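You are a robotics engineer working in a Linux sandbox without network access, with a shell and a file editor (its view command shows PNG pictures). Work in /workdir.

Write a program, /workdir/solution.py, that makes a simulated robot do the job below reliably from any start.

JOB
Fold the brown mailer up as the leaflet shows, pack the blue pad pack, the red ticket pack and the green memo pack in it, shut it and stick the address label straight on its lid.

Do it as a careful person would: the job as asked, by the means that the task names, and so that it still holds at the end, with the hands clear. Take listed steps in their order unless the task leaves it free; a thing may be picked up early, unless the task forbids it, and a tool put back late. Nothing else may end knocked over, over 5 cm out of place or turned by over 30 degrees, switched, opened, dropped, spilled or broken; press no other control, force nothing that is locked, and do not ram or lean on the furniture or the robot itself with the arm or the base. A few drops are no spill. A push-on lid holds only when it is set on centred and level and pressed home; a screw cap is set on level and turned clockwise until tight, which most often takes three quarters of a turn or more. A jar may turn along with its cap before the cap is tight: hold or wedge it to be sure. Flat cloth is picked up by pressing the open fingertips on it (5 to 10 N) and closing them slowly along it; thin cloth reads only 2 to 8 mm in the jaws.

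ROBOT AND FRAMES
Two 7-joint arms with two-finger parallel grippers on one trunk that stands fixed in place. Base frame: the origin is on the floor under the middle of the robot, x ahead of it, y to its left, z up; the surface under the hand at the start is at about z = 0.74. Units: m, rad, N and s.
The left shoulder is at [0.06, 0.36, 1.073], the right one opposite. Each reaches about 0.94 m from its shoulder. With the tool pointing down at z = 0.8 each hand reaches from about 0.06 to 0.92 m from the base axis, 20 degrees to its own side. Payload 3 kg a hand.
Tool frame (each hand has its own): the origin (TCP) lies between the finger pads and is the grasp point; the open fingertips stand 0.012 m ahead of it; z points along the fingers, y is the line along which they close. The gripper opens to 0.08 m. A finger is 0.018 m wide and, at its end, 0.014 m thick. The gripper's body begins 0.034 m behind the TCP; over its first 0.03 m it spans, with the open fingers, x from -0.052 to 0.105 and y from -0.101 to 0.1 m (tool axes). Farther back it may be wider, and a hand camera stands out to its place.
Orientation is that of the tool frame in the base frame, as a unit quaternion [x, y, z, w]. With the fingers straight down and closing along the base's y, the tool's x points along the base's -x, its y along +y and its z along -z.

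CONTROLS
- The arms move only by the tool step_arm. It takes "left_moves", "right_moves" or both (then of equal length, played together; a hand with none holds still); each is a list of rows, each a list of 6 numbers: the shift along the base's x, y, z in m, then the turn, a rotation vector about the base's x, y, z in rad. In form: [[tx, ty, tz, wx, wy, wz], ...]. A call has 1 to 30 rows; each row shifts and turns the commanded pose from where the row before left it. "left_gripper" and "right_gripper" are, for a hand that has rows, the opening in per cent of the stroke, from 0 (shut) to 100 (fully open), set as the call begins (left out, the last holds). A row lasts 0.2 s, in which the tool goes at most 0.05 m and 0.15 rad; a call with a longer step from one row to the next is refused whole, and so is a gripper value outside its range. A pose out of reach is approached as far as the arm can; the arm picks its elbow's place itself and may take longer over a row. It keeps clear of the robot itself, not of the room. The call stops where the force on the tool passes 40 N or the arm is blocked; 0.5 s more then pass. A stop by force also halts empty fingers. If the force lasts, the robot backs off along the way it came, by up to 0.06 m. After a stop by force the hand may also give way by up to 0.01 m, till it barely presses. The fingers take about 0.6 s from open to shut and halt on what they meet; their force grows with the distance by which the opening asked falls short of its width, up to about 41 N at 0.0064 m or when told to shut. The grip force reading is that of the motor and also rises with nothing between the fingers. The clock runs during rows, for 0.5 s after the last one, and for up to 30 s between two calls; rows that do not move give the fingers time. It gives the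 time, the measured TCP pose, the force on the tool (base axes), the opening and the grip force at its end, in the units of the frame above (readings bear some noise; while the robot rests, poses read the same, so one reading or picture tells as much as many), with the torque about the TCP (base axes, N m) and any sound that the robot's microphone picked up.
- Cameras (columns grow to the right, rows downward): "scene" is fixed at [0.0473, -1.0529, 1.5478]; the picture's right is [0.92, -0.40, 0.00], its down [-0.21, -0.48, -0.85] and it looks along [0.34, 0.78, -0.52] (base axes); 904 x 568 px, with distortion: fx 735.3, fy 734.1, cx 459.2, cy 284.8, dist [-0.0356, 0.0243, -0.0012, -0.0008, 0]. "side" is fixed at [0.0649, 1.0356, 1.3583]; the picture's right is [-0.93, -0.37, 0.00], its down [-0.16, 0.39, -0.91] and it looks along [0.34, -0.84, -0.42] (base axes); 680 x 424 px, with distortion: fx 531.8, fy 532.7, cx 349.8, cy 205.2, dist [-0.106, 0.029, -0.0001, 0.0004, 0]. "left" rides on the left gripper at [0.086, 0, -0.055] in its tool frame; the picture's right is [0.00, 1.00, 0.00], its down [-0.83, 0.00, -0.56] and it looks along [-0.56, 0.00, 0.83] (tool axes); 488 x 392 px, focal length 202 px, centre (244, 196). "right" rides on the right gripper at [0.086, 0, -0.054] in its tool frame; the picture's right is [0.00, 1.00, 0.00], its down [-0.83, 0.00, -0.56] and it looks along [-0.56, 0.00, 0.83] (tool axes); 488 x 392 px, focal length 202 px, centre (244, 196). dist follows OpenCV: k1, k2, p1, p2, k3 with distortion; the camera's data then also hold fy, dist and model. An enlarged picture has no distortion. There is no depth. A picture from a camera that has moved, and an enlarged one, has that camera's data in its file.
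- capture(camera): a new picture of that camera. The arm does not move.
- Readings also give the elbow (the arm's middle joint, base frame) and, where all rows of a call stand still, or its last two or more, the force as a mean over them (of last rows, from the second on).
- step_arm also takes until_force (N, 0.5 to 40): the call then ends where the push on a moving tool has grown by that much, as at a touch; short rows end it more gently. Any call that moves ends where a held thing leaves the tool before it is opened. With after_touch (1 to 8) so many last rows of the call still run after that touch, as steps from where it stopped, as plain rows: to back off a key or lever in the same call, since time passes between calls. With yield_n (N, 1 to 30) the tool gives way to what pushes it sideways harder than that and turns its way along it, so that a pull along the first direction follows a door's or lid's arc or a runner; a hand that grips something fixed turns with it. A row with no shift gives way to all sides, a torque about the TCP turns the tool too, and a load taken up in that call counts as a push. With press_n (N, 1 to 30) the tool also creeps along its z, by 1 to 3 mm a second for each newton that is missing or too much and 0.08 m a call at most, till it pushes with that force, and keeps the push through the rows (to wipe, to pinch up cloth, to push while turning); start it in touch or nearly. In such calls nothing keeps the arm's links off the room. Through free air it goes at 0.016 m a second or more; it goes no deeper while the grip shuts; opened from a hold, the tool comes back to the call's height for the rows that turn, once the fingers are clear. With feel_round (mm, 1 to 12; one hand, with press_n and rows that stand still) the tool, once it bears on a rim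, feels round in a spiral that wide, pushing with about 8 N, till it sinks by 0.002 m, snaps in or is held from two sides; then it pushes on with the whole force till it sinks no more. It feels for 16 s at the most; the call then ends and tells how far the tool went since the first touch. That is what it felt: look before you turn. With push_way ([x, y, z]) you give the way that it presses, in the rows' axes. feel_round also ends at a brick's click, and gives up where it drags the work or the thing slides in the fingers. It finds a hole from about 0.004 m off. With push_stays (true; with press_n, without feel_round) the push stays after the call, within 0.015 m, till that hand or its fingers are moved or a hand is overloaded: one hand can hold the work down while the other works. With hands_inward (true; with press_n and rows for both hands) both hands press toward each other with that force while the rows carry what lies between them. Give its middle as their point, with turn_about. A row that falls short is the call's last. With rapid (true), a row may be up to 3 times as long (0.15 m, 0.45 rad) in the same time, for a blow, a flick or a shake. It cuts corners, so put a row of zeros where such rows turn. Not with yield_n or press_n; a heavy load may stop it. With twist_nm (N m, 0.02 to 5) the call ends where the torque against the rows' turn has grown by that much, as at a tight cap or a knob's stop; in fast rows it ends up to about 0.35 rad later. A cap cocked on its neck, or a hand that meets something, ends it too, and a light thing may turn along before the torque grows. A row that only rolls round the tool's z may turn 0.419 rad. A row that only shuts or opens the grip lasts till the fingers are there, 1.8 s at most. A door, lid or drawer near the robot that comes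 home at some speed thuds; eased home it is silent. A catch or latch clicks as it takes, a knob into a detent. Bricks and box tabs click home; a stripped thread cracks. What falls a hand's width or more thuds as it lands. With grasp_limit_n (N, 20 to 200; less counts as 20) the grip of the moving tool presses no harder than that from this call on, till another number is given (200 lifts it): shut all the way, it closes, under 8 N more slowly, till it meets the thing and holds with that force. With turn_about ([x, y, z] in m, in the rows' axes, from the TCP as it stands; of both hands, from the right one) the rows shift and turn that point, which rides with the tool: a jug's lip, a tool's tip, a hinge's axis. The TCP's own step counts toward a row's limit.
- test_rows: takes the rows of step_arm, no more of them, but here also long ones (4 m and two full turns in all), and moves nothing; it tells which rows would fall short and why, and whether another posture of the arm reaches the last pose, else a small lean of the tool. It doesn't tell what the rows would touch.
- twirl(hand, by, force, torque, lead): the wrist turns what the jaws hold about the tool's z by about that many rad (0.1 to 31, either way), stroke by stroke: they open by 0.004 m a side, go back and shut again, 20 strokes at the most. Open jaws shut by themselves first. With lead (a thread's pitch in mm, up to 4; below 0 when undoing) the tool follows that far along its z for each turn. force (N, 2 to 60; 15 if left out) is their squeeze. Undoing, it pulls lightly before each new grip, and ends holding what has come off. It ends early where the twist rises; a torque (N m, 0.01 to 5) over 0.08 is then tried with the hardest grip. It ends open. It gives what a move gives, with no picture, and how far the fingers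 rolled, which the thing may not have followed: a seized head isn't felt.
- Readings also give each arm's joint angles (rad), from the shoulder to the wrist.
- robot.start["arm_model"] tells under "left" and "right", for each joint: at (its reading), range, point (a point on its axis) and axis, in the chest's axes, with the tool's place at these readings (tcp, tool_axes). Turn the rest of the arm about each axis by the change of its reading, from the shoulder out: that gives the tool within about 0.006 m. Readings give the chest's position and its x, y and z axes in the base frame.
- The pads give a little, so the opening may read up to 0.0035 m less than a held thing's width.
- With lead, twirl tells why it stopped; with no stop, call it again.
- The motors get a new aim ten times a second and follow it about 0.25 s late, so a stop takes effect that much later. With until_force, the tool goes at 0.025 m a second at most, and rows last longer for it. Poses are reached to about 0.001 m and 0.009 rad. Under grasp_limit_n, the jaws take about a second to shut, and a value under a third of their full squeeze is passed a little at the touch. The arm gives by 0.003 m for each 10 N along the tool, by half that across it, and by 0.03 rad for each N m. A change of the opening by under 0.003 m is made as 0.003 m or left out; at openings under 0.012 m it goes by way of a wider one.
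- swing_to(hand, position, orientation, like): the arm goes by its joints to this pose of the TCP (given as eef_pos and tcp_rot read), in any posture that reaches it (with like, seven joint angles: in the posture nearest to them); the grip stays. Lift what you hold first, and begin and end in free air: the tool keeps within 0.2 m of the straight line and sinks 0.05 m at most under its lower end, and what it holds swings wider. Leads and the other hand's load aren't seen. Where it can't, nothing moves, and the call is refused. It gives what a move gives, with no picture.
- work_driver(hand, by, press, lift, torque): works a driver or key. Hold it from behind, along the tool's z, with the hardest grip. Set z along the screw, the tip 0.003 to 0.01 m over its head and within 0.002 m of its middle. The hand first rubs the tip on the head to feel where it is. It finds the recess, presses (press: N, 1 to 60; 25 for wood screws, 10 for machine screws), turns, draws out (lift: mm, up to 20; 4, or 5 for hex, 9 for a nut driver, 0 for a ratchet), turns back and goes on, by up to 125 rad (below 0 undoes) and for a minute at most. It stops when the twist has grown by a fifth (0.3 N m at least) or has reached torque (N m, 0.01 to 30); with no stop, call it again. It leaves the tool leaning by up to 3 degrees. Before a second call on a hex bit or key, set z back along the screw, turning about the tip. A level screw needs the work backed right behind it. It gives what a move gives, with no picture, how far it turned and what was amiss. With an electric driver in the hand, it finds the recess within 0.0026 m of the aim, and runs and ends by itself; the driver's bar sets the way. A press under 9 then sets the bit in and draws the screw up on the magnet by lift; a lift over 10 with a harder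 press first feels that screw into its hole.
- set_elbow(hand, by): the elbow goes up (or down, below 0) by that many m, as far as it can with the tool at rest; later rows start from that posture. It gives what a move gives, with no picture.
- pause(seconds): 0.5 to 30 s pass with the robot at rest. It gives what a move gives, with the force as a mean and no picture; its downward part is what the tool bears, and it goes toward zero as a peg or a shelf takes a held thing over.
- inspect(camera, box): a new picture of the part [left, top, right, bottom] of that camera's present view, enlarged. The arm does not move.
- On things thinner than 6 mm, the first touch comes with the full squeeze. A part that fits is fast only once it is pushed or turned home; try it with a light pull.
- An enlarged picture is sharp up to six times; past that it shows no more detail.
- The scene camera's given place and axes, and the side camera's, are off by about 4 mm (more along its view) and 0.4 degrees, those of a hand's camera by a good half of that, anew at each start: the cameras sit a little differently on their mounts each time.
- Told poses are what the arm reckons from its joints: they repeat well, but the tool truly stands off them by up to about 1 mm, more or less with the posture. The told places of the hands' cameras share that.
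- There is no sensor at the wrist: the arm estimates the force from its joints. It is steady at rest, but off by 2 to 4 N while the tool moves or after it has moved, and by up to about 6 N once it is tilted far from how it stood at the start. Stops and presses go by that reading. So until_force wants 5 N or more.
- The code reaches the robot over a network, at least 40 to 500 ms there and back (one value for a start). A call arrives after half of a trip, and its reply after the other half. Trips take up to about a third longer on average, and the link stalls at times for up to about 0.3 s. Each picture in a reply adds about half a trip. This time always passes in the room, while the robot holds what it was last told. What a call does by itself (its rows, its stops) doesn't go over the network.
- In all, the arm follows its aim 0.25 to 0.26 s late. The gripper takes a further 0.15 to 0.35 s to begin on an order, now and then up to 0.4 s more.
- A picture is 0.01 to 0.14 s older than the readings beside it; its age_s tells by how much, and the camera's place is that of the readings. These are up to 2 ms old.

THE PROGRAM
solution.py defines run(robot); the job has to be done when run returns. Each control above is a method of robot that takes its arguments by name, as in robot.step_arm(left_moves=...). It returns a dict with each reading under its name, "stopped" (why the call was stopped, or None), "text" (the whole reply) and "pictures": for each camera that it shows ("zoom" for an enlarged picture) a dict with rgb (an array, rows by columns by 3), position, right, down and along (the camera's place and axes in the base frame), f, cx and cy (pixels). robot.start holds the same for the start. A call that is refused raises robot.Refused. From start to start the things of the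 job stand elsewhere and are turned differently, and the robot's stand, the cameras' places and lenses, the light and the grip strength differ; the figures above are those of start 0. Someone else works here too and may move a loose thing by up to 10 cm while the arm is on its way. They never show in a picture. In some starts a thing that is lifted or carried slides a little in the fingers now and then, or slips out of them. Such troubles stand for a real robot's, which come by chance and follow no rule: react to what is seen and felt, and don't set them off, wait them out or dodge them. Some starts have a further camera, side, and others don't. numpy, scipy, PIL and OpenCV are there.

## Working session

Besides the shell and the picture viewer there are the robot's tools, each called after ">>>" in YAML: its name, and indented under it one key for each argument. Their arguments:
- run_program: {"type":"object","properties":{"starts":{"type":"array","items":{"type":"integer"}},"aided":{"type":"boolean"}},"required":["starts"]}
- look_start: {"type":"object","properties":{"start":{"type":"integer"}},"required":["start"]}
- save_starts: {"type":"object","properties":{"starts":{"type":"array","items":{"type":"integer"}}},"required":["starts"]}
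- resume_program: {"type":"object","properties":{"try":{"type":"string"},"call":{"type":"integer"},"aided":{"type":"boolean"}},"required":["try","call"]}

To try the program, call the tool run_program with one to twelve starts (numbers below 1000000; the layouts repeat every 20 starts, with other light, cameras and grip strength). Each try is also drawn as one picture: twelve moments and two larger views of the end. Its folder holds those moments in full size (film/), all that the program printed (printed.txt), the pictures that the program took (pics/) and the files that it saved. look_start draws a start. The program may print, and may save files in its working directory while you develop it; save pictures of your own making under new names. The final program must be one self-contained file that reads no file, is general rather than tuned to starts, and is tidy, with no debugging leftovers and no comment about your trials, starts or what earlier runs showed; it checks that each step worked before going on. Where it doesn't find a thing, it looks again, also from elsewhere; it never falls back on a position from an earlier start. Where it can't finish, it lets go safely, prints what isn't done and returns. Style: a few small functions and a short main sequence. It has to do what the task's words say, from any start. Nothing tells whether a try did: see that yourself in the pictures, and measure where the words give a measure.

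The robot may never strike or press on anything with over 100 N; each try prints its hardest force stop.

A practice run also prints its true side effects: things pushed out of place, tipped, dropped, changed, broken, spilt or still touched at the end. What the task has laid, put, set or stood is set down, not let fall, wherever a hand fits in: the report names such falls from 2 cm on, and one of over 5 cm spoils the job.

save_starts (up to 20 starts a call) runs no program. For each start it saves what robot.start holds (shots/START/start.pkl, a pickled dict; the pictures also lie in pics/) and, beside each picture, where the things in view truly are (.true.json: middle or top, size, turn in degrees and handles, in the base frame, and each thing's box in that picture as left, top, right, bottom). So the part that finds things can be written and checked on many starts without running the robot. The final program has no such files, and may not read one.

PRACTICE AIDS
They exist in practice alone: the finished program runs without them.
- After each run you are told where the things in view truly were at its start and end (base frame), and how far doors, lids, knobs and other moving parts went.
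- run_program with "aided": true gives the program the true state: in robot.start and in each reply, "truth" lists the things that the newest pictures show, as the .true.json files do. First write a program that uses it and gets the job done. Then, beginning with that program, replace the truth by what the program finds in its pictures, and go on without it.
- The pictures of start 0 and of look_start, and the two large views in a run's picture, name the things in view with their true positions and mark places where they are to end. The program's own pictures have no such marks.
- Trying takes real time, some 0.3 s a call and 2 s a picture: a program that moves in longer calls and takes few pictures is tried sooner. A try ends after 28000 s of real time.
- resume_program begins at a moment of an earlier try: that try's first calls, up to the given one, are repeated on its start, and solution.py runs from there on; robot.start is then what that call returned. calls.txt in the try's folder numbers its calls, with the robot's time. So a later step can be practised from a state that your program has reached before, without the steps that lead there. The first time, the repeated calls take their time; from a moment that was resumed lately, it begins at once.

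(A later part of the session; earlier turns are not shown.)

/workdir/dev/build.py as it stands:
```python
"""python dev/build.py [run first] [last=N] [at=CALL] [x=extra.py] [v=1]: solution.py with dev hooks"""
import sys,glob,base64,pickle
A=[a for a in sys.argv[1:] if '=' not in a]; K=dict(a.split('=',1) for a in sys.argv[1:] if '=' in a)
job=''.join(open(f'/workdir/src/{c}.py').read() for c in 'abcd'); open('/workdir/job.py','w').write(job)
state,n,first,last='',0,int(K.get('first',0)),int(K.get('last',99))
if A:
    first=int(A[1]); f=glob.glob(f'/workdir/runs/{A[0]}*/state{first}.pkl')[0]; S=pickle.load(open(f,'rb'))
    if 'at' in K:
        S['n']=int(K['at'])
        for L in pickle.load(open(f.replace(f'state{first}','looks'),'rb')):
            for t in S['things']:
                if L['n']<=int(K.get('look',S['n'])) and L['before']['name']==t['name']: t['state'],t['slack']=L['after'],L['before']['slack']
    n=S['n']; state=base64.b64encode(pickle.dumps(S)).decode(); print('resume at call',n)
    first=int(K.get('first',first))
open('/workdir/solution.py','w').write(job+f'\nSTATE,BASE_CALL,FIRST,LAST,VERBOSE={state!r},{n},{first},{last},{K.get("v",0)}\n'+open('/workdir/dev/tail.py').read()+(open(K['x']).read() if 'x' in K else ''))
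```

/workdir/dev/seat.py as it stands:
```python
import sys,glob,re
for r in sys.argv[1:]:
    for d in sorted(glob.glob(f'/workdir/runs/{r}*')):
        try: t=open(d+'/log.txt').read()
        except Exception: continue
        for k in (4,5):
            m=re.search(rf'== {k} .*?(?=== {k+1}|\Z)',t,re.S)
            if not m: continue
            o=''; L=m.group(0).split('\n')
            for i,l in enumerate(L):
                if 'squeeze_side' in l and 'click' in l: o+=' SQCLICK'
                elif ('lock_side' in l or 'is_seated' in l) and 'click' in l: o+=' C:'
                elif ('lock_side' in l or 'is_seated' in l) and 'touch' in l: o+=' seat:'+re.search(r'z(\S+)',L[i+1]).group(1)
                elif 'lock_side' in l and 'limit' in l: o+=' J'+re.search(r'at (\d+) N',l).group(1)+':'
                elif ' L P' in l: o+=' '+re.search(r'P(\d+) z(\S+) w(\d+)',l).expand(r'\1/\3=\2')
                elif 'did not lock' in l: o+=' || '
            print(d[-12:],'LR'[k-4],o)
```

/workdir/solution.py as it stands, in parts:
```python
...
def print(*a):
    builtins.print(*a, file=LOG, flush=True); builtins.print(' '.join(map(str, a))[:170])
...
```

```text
truly, at the end (base frame, m): brown mailer middle [0.503, -0.004, 0.741], turned -91.0 degrees; blue pad pack middle [0.502, -0.006, 0.751], turned -92.0 degrees; brown mailer inside top [0.507, -0.004, 0.743], turned -91.0 degrees; red ticket pack middle [0.503, -0.002, 0.767], turned 90.0 degrees; green memo pack middle [0.502, 0.001, 0.783], turned -91.0 degrees; address label middle [0.504, -0.022, 0.812], turned -90.0 degrees; brown mailer right wall top middle [0.502, -0.084, 0.813], turned to 89.5 degrees (shut 90.0, open 0.0); brown mailer left wall top middle [0.504, 0.076, 0.812], turned to 90.6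 degrees (shut 90.0, open 0.0); brown mailer right outer wall middle [0.502, -0.087, 0.777], turned to 89.6 degrees (shut 90.0, open 0.0); brown mailer right front ear middle [0.473, -0.083, 0.776], turned to 89.7 degrees (shut 90.0, open 0.0); label feeder middle [0.679, -0.336, 0.777], turned -85.0 degrees; brown mailer left outer wall middle [0.504, 0.08, 0.777], turned to 89.6 degrees (shut 90.0, open 0.0); brown mailer right lid wing middle [0.504, -0.074, 0.784], turned to 92.9 degrees (shut 90.0, open 0.0); brown mailer right inner wall middle [0.502, -0.08, 0.778], turned to 89.9 degrees (shut 90.0, open 0.0); brown mailer left front ear middle [0.475, 0.077, 0.776], turned to 89.5 degrees (shut 90.0, open 0.0); brown mailer left lid wing middle [0.506, 0.069, 0.784], turned to 89.2 degrees (shut 90.0, open 0.0)
truly, parts that move: brown mailer right back ear turns from 90 (shut) to 0 (open) degrees: 0 at the start, -21.4 to 166.9 on the way, 90 at the end; brown mailer right inner wall turns from 90 (shut) to 0 (open) degrees: -0 at the start, -0 to 119.2 on the way, 89.9 at the end; brown mailer right lid wing turns from 90 (shut) to 0 (open) degrees: 0 at the start, -12.8 to 168.1 on the way, 92.9 at the end; brown mailer right wall top turns from 90 (shut) to 0 (open) degrees: -0 at the start, -0.4 to 98.9 on the way, 89.5 at the end; brown mailer right outer wall turns from 90 (shut) to 0 (open) degrees: -0 at the start, -0 to 90.4 on the way, 89.6 at the end; brown mailer back wall turns from 90 (shut) to 0 (open) degrees: -0 at the start, -0 to 145.6 on the way, 91 at the end; brown mailer lid turns from 90 (shut) to 0 (open) degrees: -0 at the start, -103.1 to 91.5 on the way, 91.5 at the end; brown mailer left lid wing turns from 90 (shut) to 0 (open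) degrees: 0 at the start, -1.5 to 160.1 on the way, 89.2 at the end
END #557 1260s cpu 71

start 176: the program ran to its end; ended at 1253 s after 561 calls; force stops 1, the hardest at 40 N; side effects: none; picture: runs/113_start176/film.png
truly, at the start (base frame, m): brown mailer middle [0.479, 0.109, 0.741], turned -118.0 degrees; blue pad pack middle [0.659, 0.399, 0.748], turned 71.0 degrees; brown mailer inside top [0.482, 0.107, 0.743], turned -118.0 degrees; red ticket pack middle [0.534, 0.382, 0.748], turned -147.0 degrees; green memo pack middle [0.362, 0.4, 0.748], turned 57.0 degrees; address label middle [0.546, -0.182, 0.816], turned -106.0 degrees; brown mailer right lid wing middle [0.584, -0.058, 0.741], turned to 0.0 degrees (shut 90.0, open 0.0); label feeder middle [0.597, -0.197, 0.777], turned -106.0 degrees; brown mailer right back ear middle [0.506, -0.022, 0.741], turned to 0.0 degrees (shut 90.0, open 0.0); brown mailer lid middle [0.631, 0.028, 0.741], turned to -0.0 degrees (shut 90.0, open 0.0); brown mailer back wall middle [0.556, 0.068, 0.741], turned to -0.0 degrees (shut 90.0, open 0.0); brown mailer tuck flap middle [0.703, -0.011, 0.741], turned to -0.0 degrees (shut 90.0, open 0.0); brown mailer right outer wall middle [0.423, 0.004, 0.741], turned to -0.0 degrees (shut 90.0, open 0.0); brown mailer right wall top middle [0.404, -0.03, 0.741], turned to -0.0 degrees (shut 90.0, open 0.0); brown mailer left lid wing middle [0.676, 0.114, 0.741], turned to 0.0 degrees (shut 90.0, open 0.0); brown mailer right inner wall middle [0.386, -0.063, 0.741], turned to -0.0 degrees (shut 90.0, open 0.0)
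truly, at the end (base frame, m): brown mailer middle [0.503, 0.004, 0.741], turned -97.0 degrees; blue pad pack middle [0.503, 0.003, 0.751], turned 84.0 degrees; brown mailer inside top [0.507, 0.004, 0.743], turned -97.0 degrees; red ticket pack middle [0.503, 0.007, 0.767], turned -96.0 degrees; green memo pack middle [0.503, 0.008, 0.783], turned 83.0 degrees; address label middle [0.502, -0.014, 0.812], turned -98.0 degrees; label feeder middle [0.597, -0.197, 0.777], turned -106.0 degrees; brown mailer right wall top middle [0.493, -0.075, 0.812], turned to 91.7 degrees (shut 90.0, open 0.0); brown mailer left wall top middle [0.513, 0.084, 0.812], turned to 90.8 degrees (shut 90.0, open 0.0); brown mailer right outer wall middle [0.493, -0.078, 0.777], turned to 89.6 degrees (shut 90.0, open 0.0); brown mailer right lid wing middle [0.496, -0.067, 0.784], turned to 90.3 degrees (shut 90.0, open 0.0); brown mailer left front ear middle [0.484, 0.088, 0.776], turned to 89.5 degrees (shut 90.0, open 0.0); brown mailer right inner wall middle [0.494, -0.071, 0.778], turned to 87.7 degrees (shut 90.0, open 0.0); brown mailer right back ear middle [0.521, -0.078, 0.775], turned to 90.0 degrees (shut 90.0, open 0.0); brown mailer right front ear middle [0.464, -0.071, 0.776], turned to 89.7 degrees (shut 90.0, open 0.0); brown mailer left outer wall middle [0.514, 0.087, 0.777], turned to 89.6 degrees (shut 90.0, open 0.0)
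truly, parts that move: brown mailer right lid wing turns from 90 (shut) to 0 (open) degrees: 0 at the start, -12.6 to 161.3 on the way, 90.3 at the end; brown mailer right back ear turns from 90 (shut) to 0 (open) degrees: 0 at the start, -22.8 to 165.8 on the way, 90 at the end; brown mailer lid turns from 90 (shut) to 0 (open) degrees: -0 at the start, -102.3 to 91.5 on the way, 91.5 at the end; brown mailer back wall turns from 90 (shut) to 0 (open) degrees: -0 at the start, -0 to 146.2 on the way, 91.1 at the end; brown mailer tuck flap turns from 90 (shut) to 0 (open) degrees: -0 at the start, -0 to 114.1 on the way, 88.1 at the end; brown mailer right outer wall turns from 90 (shut) to 0 (open) degrees: -0 at the start, -0 to 90.4 on the way, 89.6 at the end; brown mailer right wall top turns from 90 (shut) to 0 (open) degrees: -0 at the start, -0.6 to 98.9 on the way, 91.7 at the end; brown mailer left lid wing turns from 90 (shut) to 0 (open) degrees: 0 at the start, -1.4 to 154.5 on the way, 89.2 at the end
   #219 hold_front stopped in row 1 (left hand): the force on the tool passed its limit at 40 N (the readings []
END #561 1253s cpu 80

start 177: the program ran to its end; ended at 1368 s after 600 calls; force stops 0; side effects: none; picture: runs/113_start177/film.png
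truly, at the start (base frame, m): brown mailer middle [0.378, -0.078, 0.741], turned -77.0 degrees; blue pad pack middle [0.481, 0.238, 0.748], turned 97.0 degrees; brown mailer inside top [0.382, -0.077, 0.743], turned -77.0 degrees; red ticket pack middle [0.626, 0.241, 0.748], turned -139.0 degrees; green memo pack middle [0.359, 0.246, 0.748], turned -127.0 degrees; address label middle [0.51, -0.332, 0.816], turned -68.0 degrees; label feeder middle [0.559, -0.312, 0.777], turned -68.0 degrees; brown mailer right back ear middle [0.485, -0.158, 0.741], turned to 0.0 degrees (shut 90.0, open 0.0); brown mailer right lid wing middle [0.568, -0.133, 0.741], turned to 0.0 degrees (shut 90.0, open 0.0); brown mailer right outer wall middle [0.406, -0.194, 0.741], turned to -0.0 degrees (shut 90.0, open 0.0); brown mailer right wall top middle [0.415, -0.231, 0.741], turned to -0.0 degrees (shut 90.0, open 0.0); brown mailer right inner wall middle [0.423, -0.268, 0.741], turned to -0.0 degrees (shut 90.0, open 0.0); brown mailer back wall middle [0.463, -0.058, 0.741], turned to -0.0 degrees (shut 90.0, open 0.0); brown mailer lid middle [0.546, -0.038, 0.741], turned to -0.0 degrees (shut 90.0, open 0.0); brown mailer left lid wing middle [0.522, 0.057, 0.741], turned to 0.0 degrees (shut 90.0, open 0.0); brown mailer left back ear middle [0.437, 0.042, 0.741], turned to 0.0 degrees (shut 90.0, open 0.0)
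truly, at the end (base frame, m): brown mailer middle [0.5, -0.006, 0.741], turned -90.0 degrees; blue pad pack middle [0.5, -0.006, 0.751], turned -90.0 degrees; brown mailer inside top [0.504, -0.006, 0.743], turned -90.0 degrees; red ticket pack middle [0.5, -0.004, 0.767], turned -89.0 degrees; green memo pack middle [0.499, -0.003, 0.783], turned -90.0 degrees; address label middle [0.501, -0.026, 0.812], turned -91.0 degrees; label feeder middle [0.559, -0.312, 0.777], turned -68.0 degrees; brown mailer left wall top middle [0.5, 0.074, 0.812], turned to 90.8 degrees (shut 90.0, open 0.0); brown mailer right wall top middle [0.499, -0.086, 0.813], turned to 89.8 degrees (shut 90.0, open 0.0); brown mailer left outer wall middle [0.5, 0.078, 0.777], turned to 89.6 degrees (shut 90.0, open 0.0); brown mailer right outer wall middle [0.499, -0.089, 0.777], turned to 89.6 degrees (shut 90.0, open 0.0); brown mailer left front ear middle [0.471, 0.075, 0.776], turned to 89.5 degrees (shut 90.0, open 0.0); brown mailer right front ear middle [0.47, -0.086, 0.776], turned to 89.6 degrees (shut 90.0, open 0.0); brown mailer left lid wing middle [0.503, 0.066, 0.784], turned to 91.3 degrees (shut 90.0, open 0.0); brown mailer left inner wall middle [0.5, 0.071, 0.778], turned to 88.6 degrees (shut 90.0, open 0.0); brown mailer right lid wing middle [0.501, -0.077, 0.784], turned to 92.1 degrees (shut 90.0, open 0.0)
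truly, parts that move: brown mailer right back ear turns from 90 (shut) to 0 (open) degrees: 0 at the start, -21 to 166.7 on the way, 90 at the end; brown mailer right lid wing turns from 90 (shut) to 0 (open) degrees: 0 at the start, -12.1 to 165.9 on the way, 92.1 at the end; brown mailer right outer wall turns from 90 (shut) to 0 (open) degrees: -0 at the start, -0 to 90.4 on the way, 89.6 at the end; brown mailer right wall top turns from 90 (shut) to 0 (open) degrees: -0 at the start, -0.4 to 98.8 on the way, 89.8 at the end; brown mailer right inner wall turns from 90 (shut) to 0 (open) degrees: -0 at the start, -0 to 115.3 on the way, 89.6 at the end; brown mailer back wall turns from 90 (shut) to 0 (open) degrees: -0 at the start, -0 to 145.5 on the way, 91.1 at the end; brown mailer lid turns from 90 (shut) to 0 (open) degrees: -0 at the start, -103.6 to 91.5 on the way, 91.5 at the end; brown mailer left lid wing turns from 90 (shut) to 0 (open) degrees: 0 at the start, -1.4 to 164.5 on the way, 91.3 at the end
raise the front wall: the fold "front" stands at 14 degrees
END #600 1367s cpu 82

start 178: the program ran to its end; ended at 1262 s after 546 calls; force stops 0; side effects: none; picture: runs/113_start178/film.png
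truly, at the start (base frame, m): brown mailer middle [0.395, -0.028, 0.741], turned -95.0 degrees; blue pad pack middle [0.601, 0.227, 0.748], turned -161.0 degrees; brown mailer inside top [0.399, -0.029, 0.743], turned -95.0 degrees; red ticket pack middle [0.578, 0.139, 0.748], turned 178.0 degrees; green memo pack middle [0.365, 0.236, 0.748], turned -151.0 degrees; address label middle [0.562, -0.269, 0.816], turned -122.0 degrees; label feeder middle [0.606, -0.298, 0.777], turned -122.0 degrees; brown mailer right lid wing middle [0.558, -0.14, 0.741], turned to 0.0 degrees (shut 90.0, open 0.0); brown mailer left lid wing middle [0.574, 0.055, 0.741], turned to 0.0 degrees (shut 90.0, open 0.0); brown mailer left inner wall middle [0.411, 0.167, 0.741], turned to -0.0 degrees (shut 90.0, open 0.0); brown mailer right back ear middle [0.472, -0.138, 0.741], turned to 0.0 degrees (shut 90.0, open 0.0); brown mailer lid middle [0.567, -0.043, 0.741], turned to -0.0 degrees (shut 90.0, open 0.0); brown mailer left back ear middle [0.489, 0.067, 0.741], turned to 0.0 degrees (shut 90.0, open 0.0); brown mailer tuck flap middle [0.648, -0.049, 0.741], turned to -0.0 degrees (shut 90.0, open 0.0); brown mailer left wall top middle [0.408, 0.129, 0.741], turned to -0.0 degrees (shut 90.0, open 0.0); brown mailer back wall middle [0.482, -0.036, 0.741], turned to -0.0 degrees (shut 90.0, open 0.0)
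truly, at the end (base frame, m): brown mailer middle [0.501, -0.015, 0.741], turned -91.0 degrees; blue pad pack middle [0.502, -0.015, 0.751], turned -91.0 degrees; brown mailer inside top [0.505, -0.016, 0.743], turned -91.0 degrees; red ticket pack middle [0.501, -0.014, 0.767], turned -91.0 degrees; green memo pack middle [0.501, -0.013, 0.783], turned -92.0 degrees; address label middle [0.501, -0.035, 0.812], turned -92.0 degrees; label feeder middle [0.606, -0.298, 0.777], turned -122.0 degrees; brown mailer right wall top middle [0.499, -0.096, 0.813], turned to 89.8 degrees (shut 90.0, open 0.0); brown mailer left wall top middle [0.502, 0.065, 0.813], turned to 89.6 degrees (shut 90.0, open 0.0); brown mailer right outer wall middle [0.499, -0.099, 0.777], turned to 89.6 degrees (shut 90.0, open 0.0); brown mailer left outer wall middle [0.503, 0.068, 0.777], turned to 89.6 degrees (shut 90.0, open 0.0); brown mailer right front ear middle [0.47, -0.095, 0.776], turned to 89.5 degrees (shut 90.0, open 0.0); brown mailer left front ear middle [0.473, 0.065, 0.776], turned to 89.4 degrees (shut 90.0, open 0.0); brown mailer right lid wing middle [0.501, -0.088, 0.784], turned to 89.2 degrees (shut 90.0, open 0.0); brown mailer right inner wall middle [0.499, -0.092, 0.778], turned to 89.7 degrees (shut 90.0, open 0.0); brown mailer left lid wing middle [0.505, 0.056, 0.784], turned to 90.6 degrees (shut 90.0, open 0.0)
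truly, parts that move: brown mailer right lid wing turns from 90 (shut) to 0 (open) degrees: 0 at the start, -11.7 to 159.6 on the way, 89.2 at the end; brown mailer left lid wing turns from 90 (shut) to 0 (open) degrees: 0 at the start, -1.4 to 162.7 on the way, 90.6 at the end; brown mailer left inner wall turns from 90 (shut) to 0 (open) degrees: -0 at the start, -0 to 110.2 on the way, 89.8 at the end; brown mailer right back ear turns from 90 (shut) to 0 (open) degrees: 0 at the start, -18.6 to 167.7 on the way, 90 at the end; brown mailer lid turns from 90 (shut) to 0 (open) degrees: -0 at the start, -101.6 to 91.5 on the way, 91.5 at the end; brown mailer left back ear turns from 90 (shut) to 0 (open) degrees: 0 at the start, -18.6 to 152.1 on the way, 89.5 at the end; brown mailer tuck flap turns from 90 (shut) to 0 (open) degrees: -0 at the start, -0 to 114.4 on the way, 88.1 at the end; brown mailer left wall top turns from 90 (shut) to 0 (open) degrees: -0 at the start, -0 to 90.2 on the way, 89.6 at the end
END #546 1261s cpu 70

start 179: the program ran to its end; ended at 1291 s after 578 calls; force stops 0; side effects: none; picture: runs/113_start179/film.png
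truly, at the start (base frame, m): brown mailer middle [0.503, 0.141, 0.741], turned -106.0 degrees; blue pad pack middle [0.684, 0.288, 0.748], turned 145.0 degrees; brown mailer inside top [0.507, 0.14, 0.743], turned -106.0 degrees; red ticket pack middle [0.444, 0.41, 0.748], turned -79.0 degrees; green memo pack middle [0.631, 0.412, 0.748], turned 97.0 degrees; address label middle [0.611, -0.201, 0.816], turned -74.0 degrees; brown mailer right lid wing middle [0.64, -0.002, 0.741], turned to 0.0 degrees (shut 90.0, open 0.0); brown mailer lid middle [0.668, 0.092, 0.741], turned to -0.0 degrees (shut 90.0, open 0.0); brown mailer right back ear middle [0.556, 0.018, 0.741], turned to 0.0 degrees (shut 90.0, open 0.0); brown mailer tuck flap middle [0.747, 0.069, 0.741], turned to -0.0 degrees (shut 90.0, open 0.0); label feeder middle [0.662, -0.187, 0.777], turned -74.0 degrees; brown mailer back wall middle [0.587, 0.116, 0.741], turned to -0.0 degrees (shut 90.0, open 0.0); brown mailer left front ear middle [0.45, 0.263, 0.741], turned to -0.0 degrees (shut 90.0, open 0.0); brown mailer right outer wall middle [0.469, 0.027, 0.741], turned to -0.0 degrees (shut 90.0, open 0.0); brown mailer left lid wing middle [0.695, 0.186, 0.741], turned to 0.0 degrees (shut 90.0, open 0.0); brown mailer left inner wall middle [0.559, 0.328, 0.741], turned to -0.0 degrees (shut 90.0, open 0.0)
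truly, at the end (base frame, m): brown mailer middle [0.501, 0.009, 0.741], turned -90.0 degrees; blue pad pack middle [0.501, 0.005, 0.751], turned -91.0 degrees; brown mailer inside top [0.505, 0.009, 0.743], turned -90.0 degrees; red ticket pack middle [0.501, 0.008, 0.767], turned 90.0 degrees; green memo pack middle [0.501, 0.009, 0.783], turned -91.0 degrees; address label middle [0.502, -0.009, 0.812], turned -92.0 degrees; brown mailer left wall top middle [0.502, 0.089, 0.813], turned to 89.5 degrees (shut 90.0, open 0.0); brown mailer right wall top middle [0.501, -0.071, 0.813], turned to 90.4 degrees (shut 90.0, open 0.0); brown mailer left outer wall middle [0.502, 0.092, 0.777], turned to 89.6 degrees (shut 90.0, open 0.0); brown mailer right outer wall middle [0.501, -0.075, 0.777], turned to 89.6 degrees (shut 90.0, open 0.0); brown mailer left front ear middle [0.473, 0.089, 0.776], turned to 89.5 degrees (shut 90.0, open 0.0); brown mailer left lid wing middle [0.504, 0.081, 0.784], turned to 89.5 degrees (shut 90.0, open 0.0); brown mailer right front ear middle [0.472, -0.071, 0.776], turned to 89.7 degrees (shut 90.0, open 0.0); brown mailer left inner wall middle [0.502, 0.085, 0.778], turned to 89.9 degrees (shut 90.0, open 0.0); brown mailer right lid wing middle [0.503, -0.062, 0.784], turned to 91.5 degrees (shut 90.0, open 0.0); label feeder middle [0.662, -0.187, 0.777], turned -74.0 degrees
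truly, parts that move: brown mailer right lid wing turns from 90 (shut) to 0 (open) degrees: 0 at the start, -12.7 to 165.6 on the way, 91.5 at the end; brown mailer lid turns from 90 (shut) to 0 (open) degrees: -0 at the start, -102.1 to 91.5 on the way, 91.5 at the end; brown mailer right back ear turns from 90 (shut) to 0 (open) degrees: 0 at the start, -20.7 to 166.5 on the way, 90 at the end; brown mailer tuck flap turns from 90 (shut) to 0 (open) degrees: -0 at the start, -0 to 114.3 on the way, 88.1 at the end; brown mailer back wall turns from 90 (shut) to 0 (open) degrees: -0 at the start, -0 to 145.4 on the way, 91.1 at the end; brown mailer left front ear turns from 90 (shut) to 0 (open) degrees: -0 at the start, -12.2 to 154.7 on the way, 89.5 at the end; brown mailer right outer wall turns from 90 (shut) to 0 (open) degrees: -0 at the start, -0 to 90.4 on the way, 89.6 at the end; brown mailer left lid wing turns from 90 (shut) to 0 (open) degrees: 0 at the start, -1.5 to 161.4 on the way, 89.5 at the end
END #578 1290s cpu 85

start 180: the program ran to its end; ended at 1475 s after 664 calls; force stops 1, the hardest at 40 N; side effects: none; picture: runs/113_start180/film.png
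truly, at the start (base frame, m): brown mailer middle [0.364, -0.102, 0.741], turned -110.0 degrees; blue pad pack middle [0.436, 0.201, 0.748], turned 97.0 degrees; brown mailer inside top [0.367, -0.104, 0.743], turned -110.0 degrees; red ticket pack middle [0.604, 0.192, 0.748], turned 84.0 degrees; green memo pack middle [0.326, 0.205, 0.748], turned 75.0 degrees; address label middle [0.532, -0.34, 0.816], turned -80.0 degrees; label feeder middle [0.584, -0.33, 0.777], turned -80.0 degrees; brown mailer right lid wing middle [0.492, -0.253, 0.741], turned to 0.0 degrees (shut 90.0, open 0.0); brown mailer tuck flap middle [0.603, -0.188, 0.741], turned to -0.0 degrees (shut 90.0, open 0.0); brown mailer lid middle [0.526, -0.161, 0.741], turned to -0.0 degrees (shut 90.0, open 0.0); brown mailer right back ear middle [0.409, -0.228, 0.741], turned to 0.0 degrees (shut 90.0, open 0.0); brown mailer left inner wall middle [0.43, 0.082, 0.741], turned to -0.0 degrees (shut 90.0, open 0.0); brown mailer back wall middle [0.446, -0.132, 0.741], turned to -0.0 degrees (shut 90.0, open 0.0); brown mailer left wall top middle [0.417, 0.046, 0.741], turned to -0.0 degrees (shut 90.0, open 0.0); brown mailer left lid wing middle [0.558, -0.068, 0.741], turned to 0.0 degrees (shut 90.0, open 0.0); brown mailer right outer wall middle [0.323, -0.214, 0.741], turned to -0.0 degrees (shut 90.0, open 0.0)
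truly, at the end (base frame, m): brown mailer middle [0.504, 0.006, 0.741], turned -90.0 degrees; blue pad pack middle [0.505, 0.002, 0.751], turned -90.0 degrees; brown mailer inside top [0.508, 0.006, 0.743], turned -90.0 degrees; red ticket pack middle [0.504, 0.006, 0.767], turned 90.0 degrees; green memo pack middle [0.504, 0.007, 0.783], turned 90.0 degrees; address label middle [0.505, -0.014, 0.812], turned -90.0 degrees; label feeder middle [0.584, -0.33, 0.777], turned -80.0 degrees; brown mailer right wall top middle [0.504, -0.074, 0.813], turned to 89.7 degrees (shut 90.0, open 0.0); brown mailer left wall top middle [0.503, 0.086, 0.813], turned to 90.4 degrees (shut 90.0, open 0.0); brown mailer right outer wall middle [0.504, -0.078, 0.777], turned to 89.6 degrees (shut 90.0, open 0.0); brown mailer left outer wall middle [0.503, 0.089, 0.777], turned to 89.6 degrees (shut 90.0, open 0.0); brown mailer right front ear middle [0.475, -0.075, 0.776], turned to 89.5 degrees (shut 90.0, open 0.0); brown mailer left front ear middle [0.474, 0.086, 0.776], turned to 89.5 degrees (shut 90.0, open 0.0); brown mailer right lid wing middle [0.506, -0.066, 0.784], turned to 89.9 degrees (shut 90.0, open 0.0); brown mailer left lid wing middle [0.506, 0.078, 0.784], turned to 89.2 degrees (shut 90.0, open 0.0); brown mailer right inner wall middle [0.504, -0.071, 0.778], turned to 89.7 degrees (shut 90.0, open 0.0)
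truly, parts that move: brown mailer right lid wing turns from 90 (shut) to 0 (open) degrees: 0 at the start, -12.7 to 163.1 on the way, 89.9 at the end; brown mailer tuck flap turns from 90 (shut) to 0 (open) degrees: -0 at the start, -0 to 114 on the way, 88.1 at the end; brown mailer lid turns from 90 (shut) to 0 (open) degrees: -0 at the start, -102.1 to 91.5 on the way, 91.5 at the end; brown mailer right back ear turns from 90 (shut) to 0 (open) degrees: 0 at the start, -19.9 to 167.4 on the way, 90 at the end; brown mailer left inner wall turns from 90 (shut) to 0 (open) degrees: -0 at the start, -0 to 110.9 on the way, 89.1 at the end; brown mailer back wall turns from 90 (shut) to 0 (open) degrees: -0 at the start, -0 to 145.1 on the way, 91.1 at the end; brown mailer left wall top turns from 90 (shut) to 0 (open) degrees: -0 at the start, -0 to 91.8 on the way, 90.4 at the end; brown mailer left lid wing turns from 90 (shut) to 0 (open) degrees: 0 at the start, -1.4 to 158.8 on the way, 89.2 at the end
make room: the red ticket pack has been moved
   #63 set_down stopped in row 22 (left hand): the held thing left the tool; the commanded pose is now the []
make room: the red ticket pack is not in the fingers
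   #235 carry stopped in row 9 (right hand): the force on the tool passed its limit at 40 N (the reading []
   #463 stow stopped in row 15 (left hand): the held thing left the tool; the commanded pose is now the []
put the packs in: the red ticket pack is not in the fingers
END #664 1475s cpu 94

start 188: the program ran to its end; ended at 1319 s after 568 calls; force stops 1, the hardest at 40 N; side effects: none; picture: runs/113_start188/film.png
truly, at the start (base frame, m): brown mailer middle [0.367, -0.053, 0.741], turned -106.0 degrees; blue pad pack middle [0.519, 0.225, 0.748], turned -174.0 degrees; brown mailer inside top [0.371, -0.055, 0.743], turned -106.0 degrees; red ticket pack middle [0.56, 0.128, 0.748], turned -166.0 degrees; green memo pack middle [0.378, 0.264, 0.748], turned 37.0 degrees; address label middle [0.484, -0.309, 0.816], turned -92.0 degrees; label feeder middle [0.537, -0.311, 0.777], turned -92.0 degrees; brown mailer right lid wing middle [0.505, -0.195, 0.741], turned to 0.0 degrees (shut 90.0, open 0.0); brown mailer tuck flap middle [0.612, -0.124, 0.741], turned to -0.0 degrees (shut 90.0, open 0.0); brown mailer lid middle [0.533, -0.101, 0.741], turned to -0.0 degrees (shut 90.0, open 0.0); brown mailer right back ear middle [0.421, -0.176, 0.741], turned to 0.0 degrees (shut 90.0, open 0.0); mailer leaflet middle [0.828, -0.098, 0.873], turned -83.0 degrees; brown mailer back wall middle [0.451, -0.078, 0.741], turned to -0.0 degrees (shut 90.0, open 0.0); brown mailer left lid wing middle [0.56, -0.007, 0.741], turned to 0.0 degrees (shut 90.0, open 0.0); brown mailer left inner wall middle [0.422, 0.135, 0.741], turned to -0.0 degrees (shut 90.0, open 0.0); brown mailer left wall top middle [0.411, 0.098, 0.741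], turned to -0.0 degrees (shut 90.0, open 0.0)
truly, at the end (base frame, m): brown mailer middle [0.506, -0.002, 0.741], turned -97.0 degrees; blue pad pack middle [0.506, -0.001, 0.751], turned -95.0 degrees; brown mailer inside top [0.51, -0.003, 0.743], turned -97.0 degrees; red ticket pack middle [0.506, 0.001, 0.767], turned -97.0 degrees; green memo pack middle [0.505, 0.002, 0.783], turned 83.0 degrees; address label middle [0.507, -0.022, 0.812], turned -97.0 degrees; label feeder middle [0.537, -0.311, 0.777], turned -92.0 degrees; brown mailer right wall top middle [0.497, -0.082, 0.812], turned to 90.6 degrees (shut 90.0, open 0.0); brown mailer left wall top middle [0.515, 0.077, 0.812], turned to 90.5 degrees (shut 90.0, open 0.0); brown mailer right outer wall middle [0.496, -0.085, 0.777], turned to 89.6 degrees (shut 90.0, open 0.0); brown mailer left front ear middle [0.487, 0.081, 0.776], turned to 89.5 degrees (shut 90.0, open 0.0); brown mailer right lid wing middle [0.5, -0.074, 0.784], turned to 90.0 degrees (shut 90.0, open 0.0); brown mailer left outer wall middle [0.516, 0.081, 0.777], turned to 89.6 degrees (shut 90.0, open 0.0); brown mailer right inner wall middle [0.497, -0.078, 0.778], turned to 88.8 degrees (shut 90.0, open 0.0); brown mailer right front ear middle [0.468, -0.078, 0.776], turned to 89.7 degrees (shut 90.0, open 0.0); brown mailer right back ear middle [0.525, -0.085, 0.775], turned to 90.0 degrees (shut 90.0, open 0.0)
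truly, parts that move: brown mailer right lid wing turns from 90 (shut) to 0 (open) degrees: 0 at the start, -12.7 to 162.1 on the way, 90 at the end; brown mailer tuck flap turns from 90 (shut) to 0 (open) degrees: -0 at the start, -0 to 114.4 on the way, 88.1 at the end; brown mailer lid turns from 90 (shut) to 0 (open) degrees: -0 at the start, -102.8 to 91.5 on the way, 91.5 at the end; brown mailer right back ear turns from 90 (shut) to 0 (open) degrees: 0 at the start, -20.2 to 167 on the way, 90 at the end; brown mailer back wall turns from 90 (shut) to 0 (open) degrees: -0 at the start, -0 to 145.2 on the way, 91.1 at the end; brown mailer left lid wing turns from 90 (shut) to 0 (open) degrees: 0 at the start, -0.1 to 160.5 on the way, 89.2 at the end; brown mailer left inner wall turns from 90 (shut) to 0 (open) degrees: -0 at the start, -0 to 110.9 on the way, 88.9 at the end; brown mailer left wall top turns from 90 (shut) to 0 (open) degrees: -0 at the start, -0 to 92.6 on the way, 90.5 at the end
   #64 slide stopped in row 21 (left hand): the force on the tool passed its limit at 40 N (the reading []
END #568 1318s cpu 73
```

```bash
cd /workdir && export OMP_NUM_THREADS=1 OPENBLAS_NUM_THREADS=1; python dev/build.py && cp job.py solution.py && python - <<'E'
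import ast,re,collections
s=open('solution.py').read(); t=ast.parse(s)
words=collections.Counter(re.findall(r'[A-Za-z_]\w*',s))
defs=[n.name for n in ast.walk(t) if isinstance(n,(ast.FunctionDef,ast.ClassDef))]
consts=[x.id for n in t.body if isinstance(n,ast.Assign) for x in ast.walk(n.targets[0]) if isinstance(x,ast.Name)]
print('used once:',[d for d in defs+consts if words[d]<2])
for f in ast.walk(t):
    if isinstance(f,ast.FunctionDef):
        loads={x.id for x in ast.walk(f) if isinstance(x,ast.Name) and isinstance(x.ctx,ast.Load)}
        st={x.id for x in ast.walk(f) if isinstance(x,ast.Name) and isinstance(x.ctx,ast.Store)}|{a.arg for a in f.args.args}
        u=st-loads-{'_','self'}
        if u: print(f.name,u)
print(len(s.splitlines()),'lines; longest function',max((f.end_lineno-f.lineno,f.name) for f in ast.walk(t) if isinstance(f,ast.FunctionDef)))
E
grep -n -E "open\(|pickle|truth|print\(|#" solution.py | cut -c1-130; python dev/seat.py 113 | grep -E "SQ|J|\|\|"
```

```text
used once: ['run']
search {'score'}
1911 lines; longest function (47, 'close_side')
23:# ---------------------------------------------------------------- geometry
100:# ------------------------------------------------------------------ things
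205:# ------------------------------------------------------------------ vision
407:# ------------------------------------------------------- room on the table
419:def footprint(solids):
478:# -------------------------------------------------------------------- arms
877:        self.table = footprint([GRID[bare_table(views)]])
888:        self.table, bare = footprint([GRID[bare_table(views)]]), bare_table(views, 'table')
892:        known = footprint([solid for thing in (self.mailer, *self.packs) for solid in thing.solids(thing.frame)])
893:        known = grown(known, 7) | grown(footprint([placed(self.label.frame, FEEDER)]), 15)
897:        return footprint([pack.solids(pack.frame)[0] for pack in self.loose_packs if pack is not but])
918:        cost += 0.1 * crowding(footprint([placed(self.label.frame, FEEDER)]), LABEL_HEIGHT + 12)
926:            cost += 0.05 * lack(footprint(keep_off), own, np.inf, places, 0) ** 2
936:        return (footprint([placed(pack.frame, prism(oblong(-u, u, -v, v), 0, 0))]) & self.under_packs(but=pack)).any()
943:        others, mailer = self.under_packs(but=pack), footprint(self.mailer.solids(self.mailer.frame))
964:                print(trouble)
991:# ------------------------------------------------ holding and moving the mailer
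1084:# -------------------------------------------------------------------- folding
1388:# ------------------------------------------------------------- packs and label
1538:# --------------------------------------------------------------------- stages
1617:    bench.claimed = footprint([])
1620:        if (grown(bench.claimed, 5) & footprint(pack.solids(pack.frame))).any():
1624:    bench.claimed = footprint([])
1898:            print(f'{name}: {trouble}')
1909:            print('not done:', '; '.join(name for name, _ in STAGES[index:]))
1911:    print('done')
```

View /workdir/runs/113_start171/film.png

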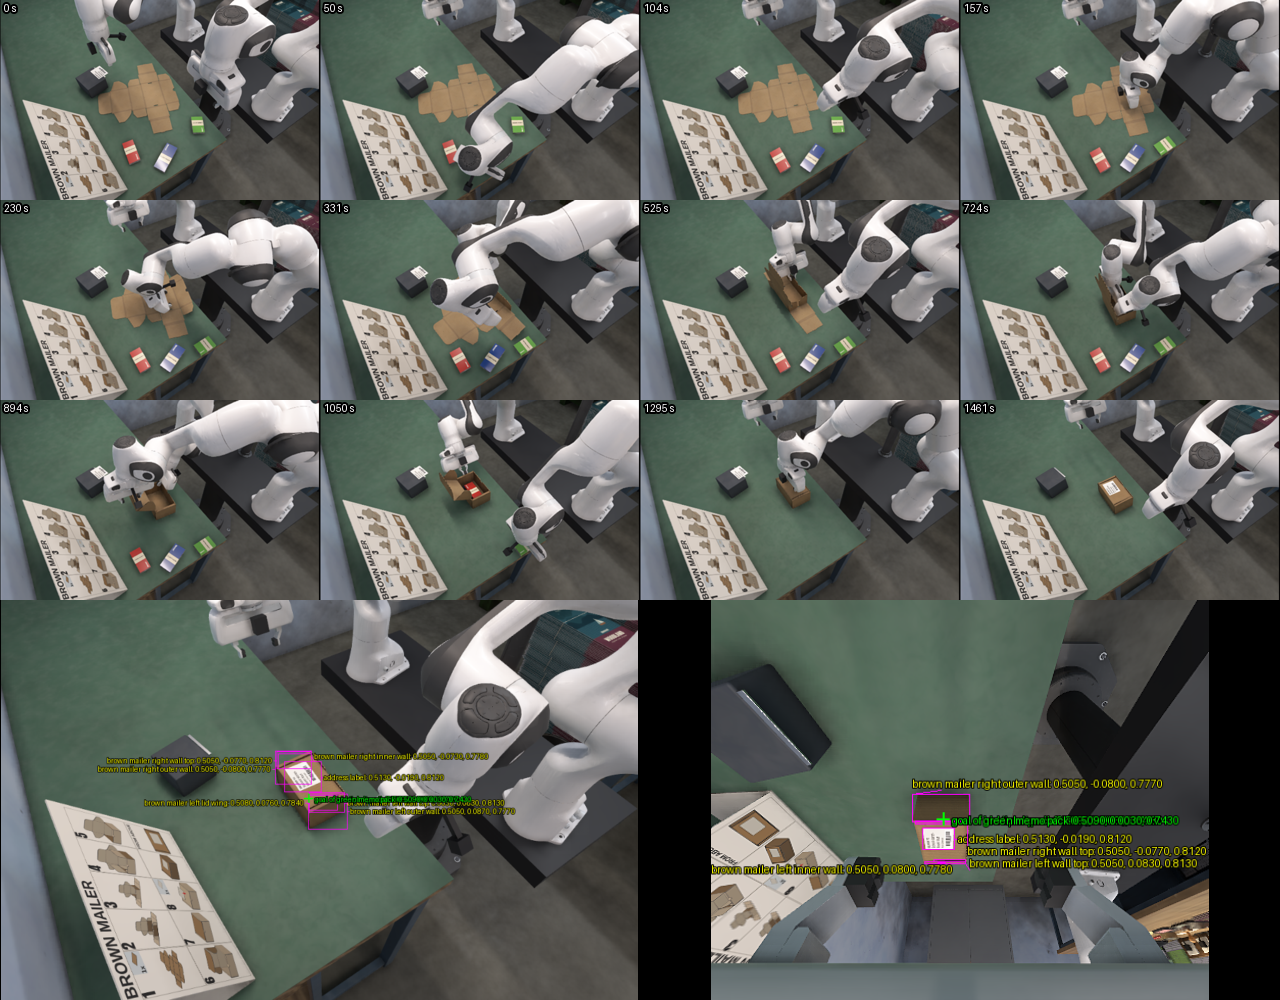

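>>> run_program:
  starts: [181,182,183,184,185,186,187,189,190,193,200,208]

```text
start 181: the program ran to its end; ended at 946 s after 413 calls; force stops 16, the hardest at 88 N; side effects: none; picture: runs/114_start181/film.png
truly, at the start (base frame, m): brown mailer middle [0.408, -0.011, 0.741], turned -88.0 degrees; blue pad pack middle [0.54, 0.322, 0.748], turned -169.0 degrees; brown mailer inside top [0.412, -0.011, 0.743], turned -88.0 degrees; red ticket pack middle [0.585, 0.219, 0.748], turned -166.0 degrees; green memo pack middle [0.34, 0.358, 0.748], turned 65.0 degrees; address label middle [0.501, -0.23, 0.816], turned -75.0 degrees; label feeder middle [0.552, -0.217, 0.777], turned -75.0 degrees; brown mailer right lid wing middle [0.583, -0.101, 0.741], turned to 0.0 degrees (shut 90.0, open 0.0); brown mailer right back ear middle [0.497, -0.11, 0.741], turned to 0.0 degrees (shut 90.0, open 0.0); brown mailer lid middle [0.58, -0.003, 0.741], turned to -0.0 degrees (shut 90.0, open 0.0); brown mailer tuck flap middle [0.661, 0.0, 0.741], turned to -0.0 degrees (shut 90.0, open 0.0); brown mailer right wall top middle [0.414, -0.169, 0.741], turned to -0.0 degrees (shut 90.0, open 0.0); brown mailer right inner wall middle [0.416, -0.206, 0.741], turned to -0.0 degrees (shut 90.0, open 0.0); brown mailer back wall middle [0.495, -0.007, 0.741], turned to -0.0 degrees (shut 90.0, open 0.0); brown mailer right outer wall middle [0.413, -0.13, 0.741], turned to -0.0 degrees (shut 90.0, open 0.0); brown mailer left inner wall middle [0.399, 0.185, 0.741], turned to -0.0 degrees (shut 90.0, open 0.0)
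truly, at the end (base frame, m): brown mailer middle [0.56, -0.032, 0.741], turned -67.0 degrees; blue pad pack middle [0.68, 0.28, 0.748], turned 113.0 degrees; brown mailer inside top [0.564, -0.03, 0.743], turned -67.0 degrees; red ticket pack middle [0.611, 0.21, 0.748], turned 135.0 degrees; green memo pack middle [0.34, 0.358, 0.748], turned 65.0 degrees; address label middle [0.502, -0.229, 0.815], turned -76.0 degrees; brown mailer left lid wing middle [0.572, 0.08, 0.862], turned to -0.5 degrees (shut 90.0, open 0.0); label feeder middle [0.554, -0.216, 0.777], turned -76.0 degrees; brown mailer left wall top middle [0.529, 0.043, 0.813], turned to 85.9 degrees (shut 90.0, open 0.0); brown mailer tuck flap middle [0.611, -0.01, 0.944], turned to 1.1 degrees (shut 90.0, open 0.0); brown mailer right lid wing middle [0.613, -0.088, 0.862], turned to 89.1 degrees (shut 90.0, open 0.0); brown mailer right wall top middle [0.591, -0.106, 0.813], turned to 90.0 degrees (shut 90.0, open 0.0); brown mailer left outer wall middle [0.528, 0.046, 0.777], turned to 89.6 degrees (shut 90.0, open 0.0); brown mailer left back ear middle [0.556, 0.054, 0.776], turned to 89.5 degrees (shut 90.0, open 0.0); brown mailer left inner wall middle [0.531, 0.039, 0.778], turned to 93.5 degrees (shut 90.0, open 0.0); brown mailer right front ear middle [0.564, -0.117, 0.776], turned to 89.5 degrees (shut 90.0, open 0.0)
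truly, parts that move: brown mailer right lid wing turns from 90 (shut) to 0 (open) degrees: 0 at the start, -12.5 to 160.9 on the way, 89.1 at the end; brown mailer right back ear turns from 90 (shut) to 0 (open) degrees: 0 at the start, -20.9 to 167 on the way, 89.6 at the end; brown mailer lid turns from 90 (shut) to 0 (open) degrees: -0 at the start, -3.8 to 12 on the way, -1.4 at the end; brown mailer tuck flap turns from 90 (shut) to 0 (open) degrees: -0 at the start, -0 to 14.8 on the way, 1.1 at the end; brown mailer right wall top turns from 90 (shut) to 0 (open) degrees: -0 at the start, -0.6 to 99.2 on the way, 90 at the end; brown mailer right inner wall turns from 90 (shut) to 0 (open) degrees: -0 at the start, -0 to 118.5 on the way, 89.4 at the end; brown mailer back wall turns from 90 (shut) to 0 (open) degrees: -0 at the start, -0 to 145.4 on the way, 89.7 at the end; brown mailer right outer wall turns from 90 (shut) to 0 (open) degrees: -0 at the start, -0 to 90.4 on the way, 89.6 at the end
make room: the red ticket pack is not in the fingers
fold the left wing and the tuck: right hand: stopped in row 3 (right hand): the force on the tool passed its limit at 54 N (the readings are from after the stop); the commanded pose is now the measured one
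fold the left wing and the tuck: right hand: stopped in row 3 (right hand): the force on the tool passed its limit at 50 N (the readings are from after the stop); the commanded pose is now the measured one
fold the left wing and the tuck: right hand: stopped in row 3 (right hand): the force on the tool passed its limit at 48 N (the readings are from after the stop); the commanded pose is now the measured one
fold the left wing and the tuck: right hand: stopped in row 3 (right hand): the force on the tool passed its limit at 61 N (the readings are from after the stop); the commanded pose is now the measured one
fold the left wing and the tuck: right hand: stopped in row 3 (right hand): the force on the tool passed its limit at 58 N (the readings are from after the stop); the commanded pose is now the measured one
fold the left wing and the tuck: right hand: stopped in row 3 (right hand): the force on the tool passed its limit at 48 N (the readings are from after the stop); the commanded pose is now the measured one
fold the left wing and the tuck: right hand: stopped in row 3 (right hand): the force on the tool passed its limit at 57 N (the readings are from after the stop); the commanded pose is now the measured one
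fold the left wing and the tuck: right hand: stopped in row 3 (right hand): the force on the tool passed its limit at 47 N (the readings are from after the stop); the commanded pose is now the measured one
not done: fold the left wing and the tuck; put the packs in; shut the lid; press the side walls home; lay the label on the lid; press the label down

start 182: the program ran to its end; ended at 1293 s after 565 calls; force stops 0; side effects: none; picture: runs/114_start182/film.png
truly, at the start (base frame, m): brown mailer middle [0.443, 0.019, 0.741], turned -109.0 degrees; blue pad pack middle [0.642, 0.255, 0.748], turned 174.0 degrees; brown mailer inside top [0.447, 0.018, 0.743], turned -109.0 degrees; red ticket pack middle [0.639, 0.142, 0.748], turned -17.0 degrees; green memo pack middle [0.401, 0.231, 0.748], turned -96.0 degrees; address label middle [0.655, -0.303, 0.816], turned -58.0 degrees; brown mailer right lid wing middle [0.574, -0.129, 0.741], turned to 0.0 degrees (shut 90.0, open 0.0); label feeder middle [0.7, -0.275, 0.777], turned -58.0 degrees; brown mailer right back ear middle [0.491, -0.106, 0.741], turned to 0.0 degrees (shut 90.0, open 0.0); brown mailer lid middle [0.606, -0.037, 0.741], turned to -0.0 degrees (shut 90.0, open 0.0); brown mailer tuck flap middle [0.683, -0.063, 0.741], turned to -0.0 degrees (shut 90.0, open 0.0); brown mailer back wall middle [0.525, -0.009, 0.741], turned to -0.0 degrees (shut 90.0, open 0.0); brown mailer right wall top middle [0.392, -0.13, 0.741], turned to -0.0 degrees (shut 90.0, open 0.0); brown mailer right outer wall middle [0.404, -0.094, 0.741], turned to -0.0 degrees (shut 90.0, open 0.0); brown mailer right inner wall middle [0.38, -0.166, 0.741], turned to -0.0 degrees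 (shut 90.0, open 0.0); brown mailer left inner wall middle [0.506, 0.204, 0.741], turned to -0.0 degrees (shut 90.0, open 0.0)
truly, at the end (base frame, m): brown mailer middle [0.503, 0.003, 0.741], turned -90.0 degrees; blue pad pack middle [0.503, 0.004, 0.751], turned -88.0 degrees; brown mailer inside top [0.507, 0.003, 0.743], turned -90.0 degrees; red ticket pack middle [0.503, 0.003, 0.767], turned 91.0 degrees; green memo pack middle [0.502, 0.004, 0.783], turned 90.0 degrees; address label middle [0.509, -0.016, 0.812], turned -89.0 degrees; brown mailer right wall top middle [0.503, -0.078, 0.813], turned to 90.4 degrees (shut 90.0, open 0.0); brown mailer left wall top middle [0.503, 0.083, 0.812], turned to 90.7 degrees (shut 90.0, open 0.0); brown mailer right outer wall middle [0.503, -0.081, 0.777], turned to 89.6 degrees (shut 90.0, open 0.0); brown mailer right front ear middle [0.474, -0.077, 0.776], turned to 89.8 degrees (shut 90.0, open 0.0); brown mailer right lid wing middle [0.505, -0.069, 0.784], turned to 91.1 degrees (shut 90.0, open 0.0); brown mailer left outer wall middle [0.503, 0.086, 0.777], turned to 89.6 degrees (shut 90.0, open 0.0); brown mailer right inner wall middle [0.503, -0.074, 0.778], turned to 89.1 degrees (shut 90.0, open 0.0); brown mailer left front ear middle [0.474, 0.083, 0.776], turned to 89.5 degrees (shut 90.0, open 0.0); brown mailer left lid wing middle [0.505, 0.075, 0.784], turned to 89.2 degrees (shut 90.0, open 0.0); brown mailer left inner wall middle [0.503, 0.079, 0.778], turned to 88.7 degrees (shut 90.0, open 0.0)
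truly, parts that move: brown mailer right lid wing turns from 90 (shut) to 0 (open) degrees: 0 at the start, -12.5 to 164.2 on the way, 91.1 at the end; brown mailer right back ear turns from 90 (shut) to 0 (open) degrees: 0 at the start, -22.2 to 165.7 on the way, 90 at the end; brown mailer lid turns from 90 (shut) to 0 (open) degrees: -0 at the start, -102.7 to 91.5 on the way, 91.5 at the end; brown mailer tuck flap turns from 90 (shut) to 0 (open) degrees: -0 at the start, -0 to 113.5 on the way, 88.1 at the end; brown mailer back wall turns from 90 (shut) to 0 (open) degrees: -0 at the start, -0 to 145.9 on the way, 91 at the end; brown mailer right wall top turns from 90 (shut) to 0 (open) degrees: -0 at the start, -0.6 to 99.2 on the way, 90.4 at the end; brown mailer right outer wall turns from 90 (shut) to 0 (open) degrees: -0 at the start, -0 to 90.4 on the way, 89.6 at the end; brown mailer right inner wall turns from 90 (shut) to 0 (open) degrees: -0 at the start, -0 to 112.3 on the way, 89.1 at the end
done

start 183: the program ran to its end; ended at 1318 s after 569 calls; force stops 0; side effects: none; picture: runs/114_start183/film.png
truly, at the start (base frame, m): brown mailer middle [0.373, -0.021, 0.741], turned -95.0 degrees; blue pad pack middle [0.555, 0.289, 0.748], turned 167.0 degrees; brown mailer inside top [0.377, -0.021, 0.743], turned -95.0 degrees; red ticket pack middle [0.641, 0.172, 0.748], turned -15.0 degrees; green memo pack middle [0.341, 0.314, 0.748], turned 158.0 degrees; address label middle [0.529, -0.271, 0.816], turned -108.0 degrees; brown mailer left inner wall middle [0.391, 0.174, 0.741], turned to -0.0 degrees (shut 90.0, open 0.0); label feeder middle [0.579, -0.288, 0.777], turned -108.0 degrees; brown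 mailer left wall top middle [0.387, 0.136, 0.741], turned to -0.0 degrees (shut 90.0, open 0.0); brown mailer left lid wing middle [0.553, 0.061, 0.741], turned to 0.0 degrees (shut 90.0, open 0.0); brown mailer left back ear middle [0.467, 0.073, 0.741], turned to 0.0 degrees (shut 90.0, open 0.0); brown mailer left outer wall middle [0.384, 0.098, 0.741], turned to -0.0 degrees (shut 90.0, open 0.0); brown mailer right lid wing middle [0.534, -0.135, 0.741], turned to 0.0 degrees (shut 90.0, open 0.0); brown mailer tuck flap middle [0.625, -0.045, 0.741], turned to -0.0 degrees (shut 90.0, open 0.0); mailer leaflet middle [0.853, 0.119, 0.873], turned -85.0 degrees; brown mailer lid middle [0.544, -0.037, 0.741], turned to -0.0 degrees (shut 90.0, open 0.0)
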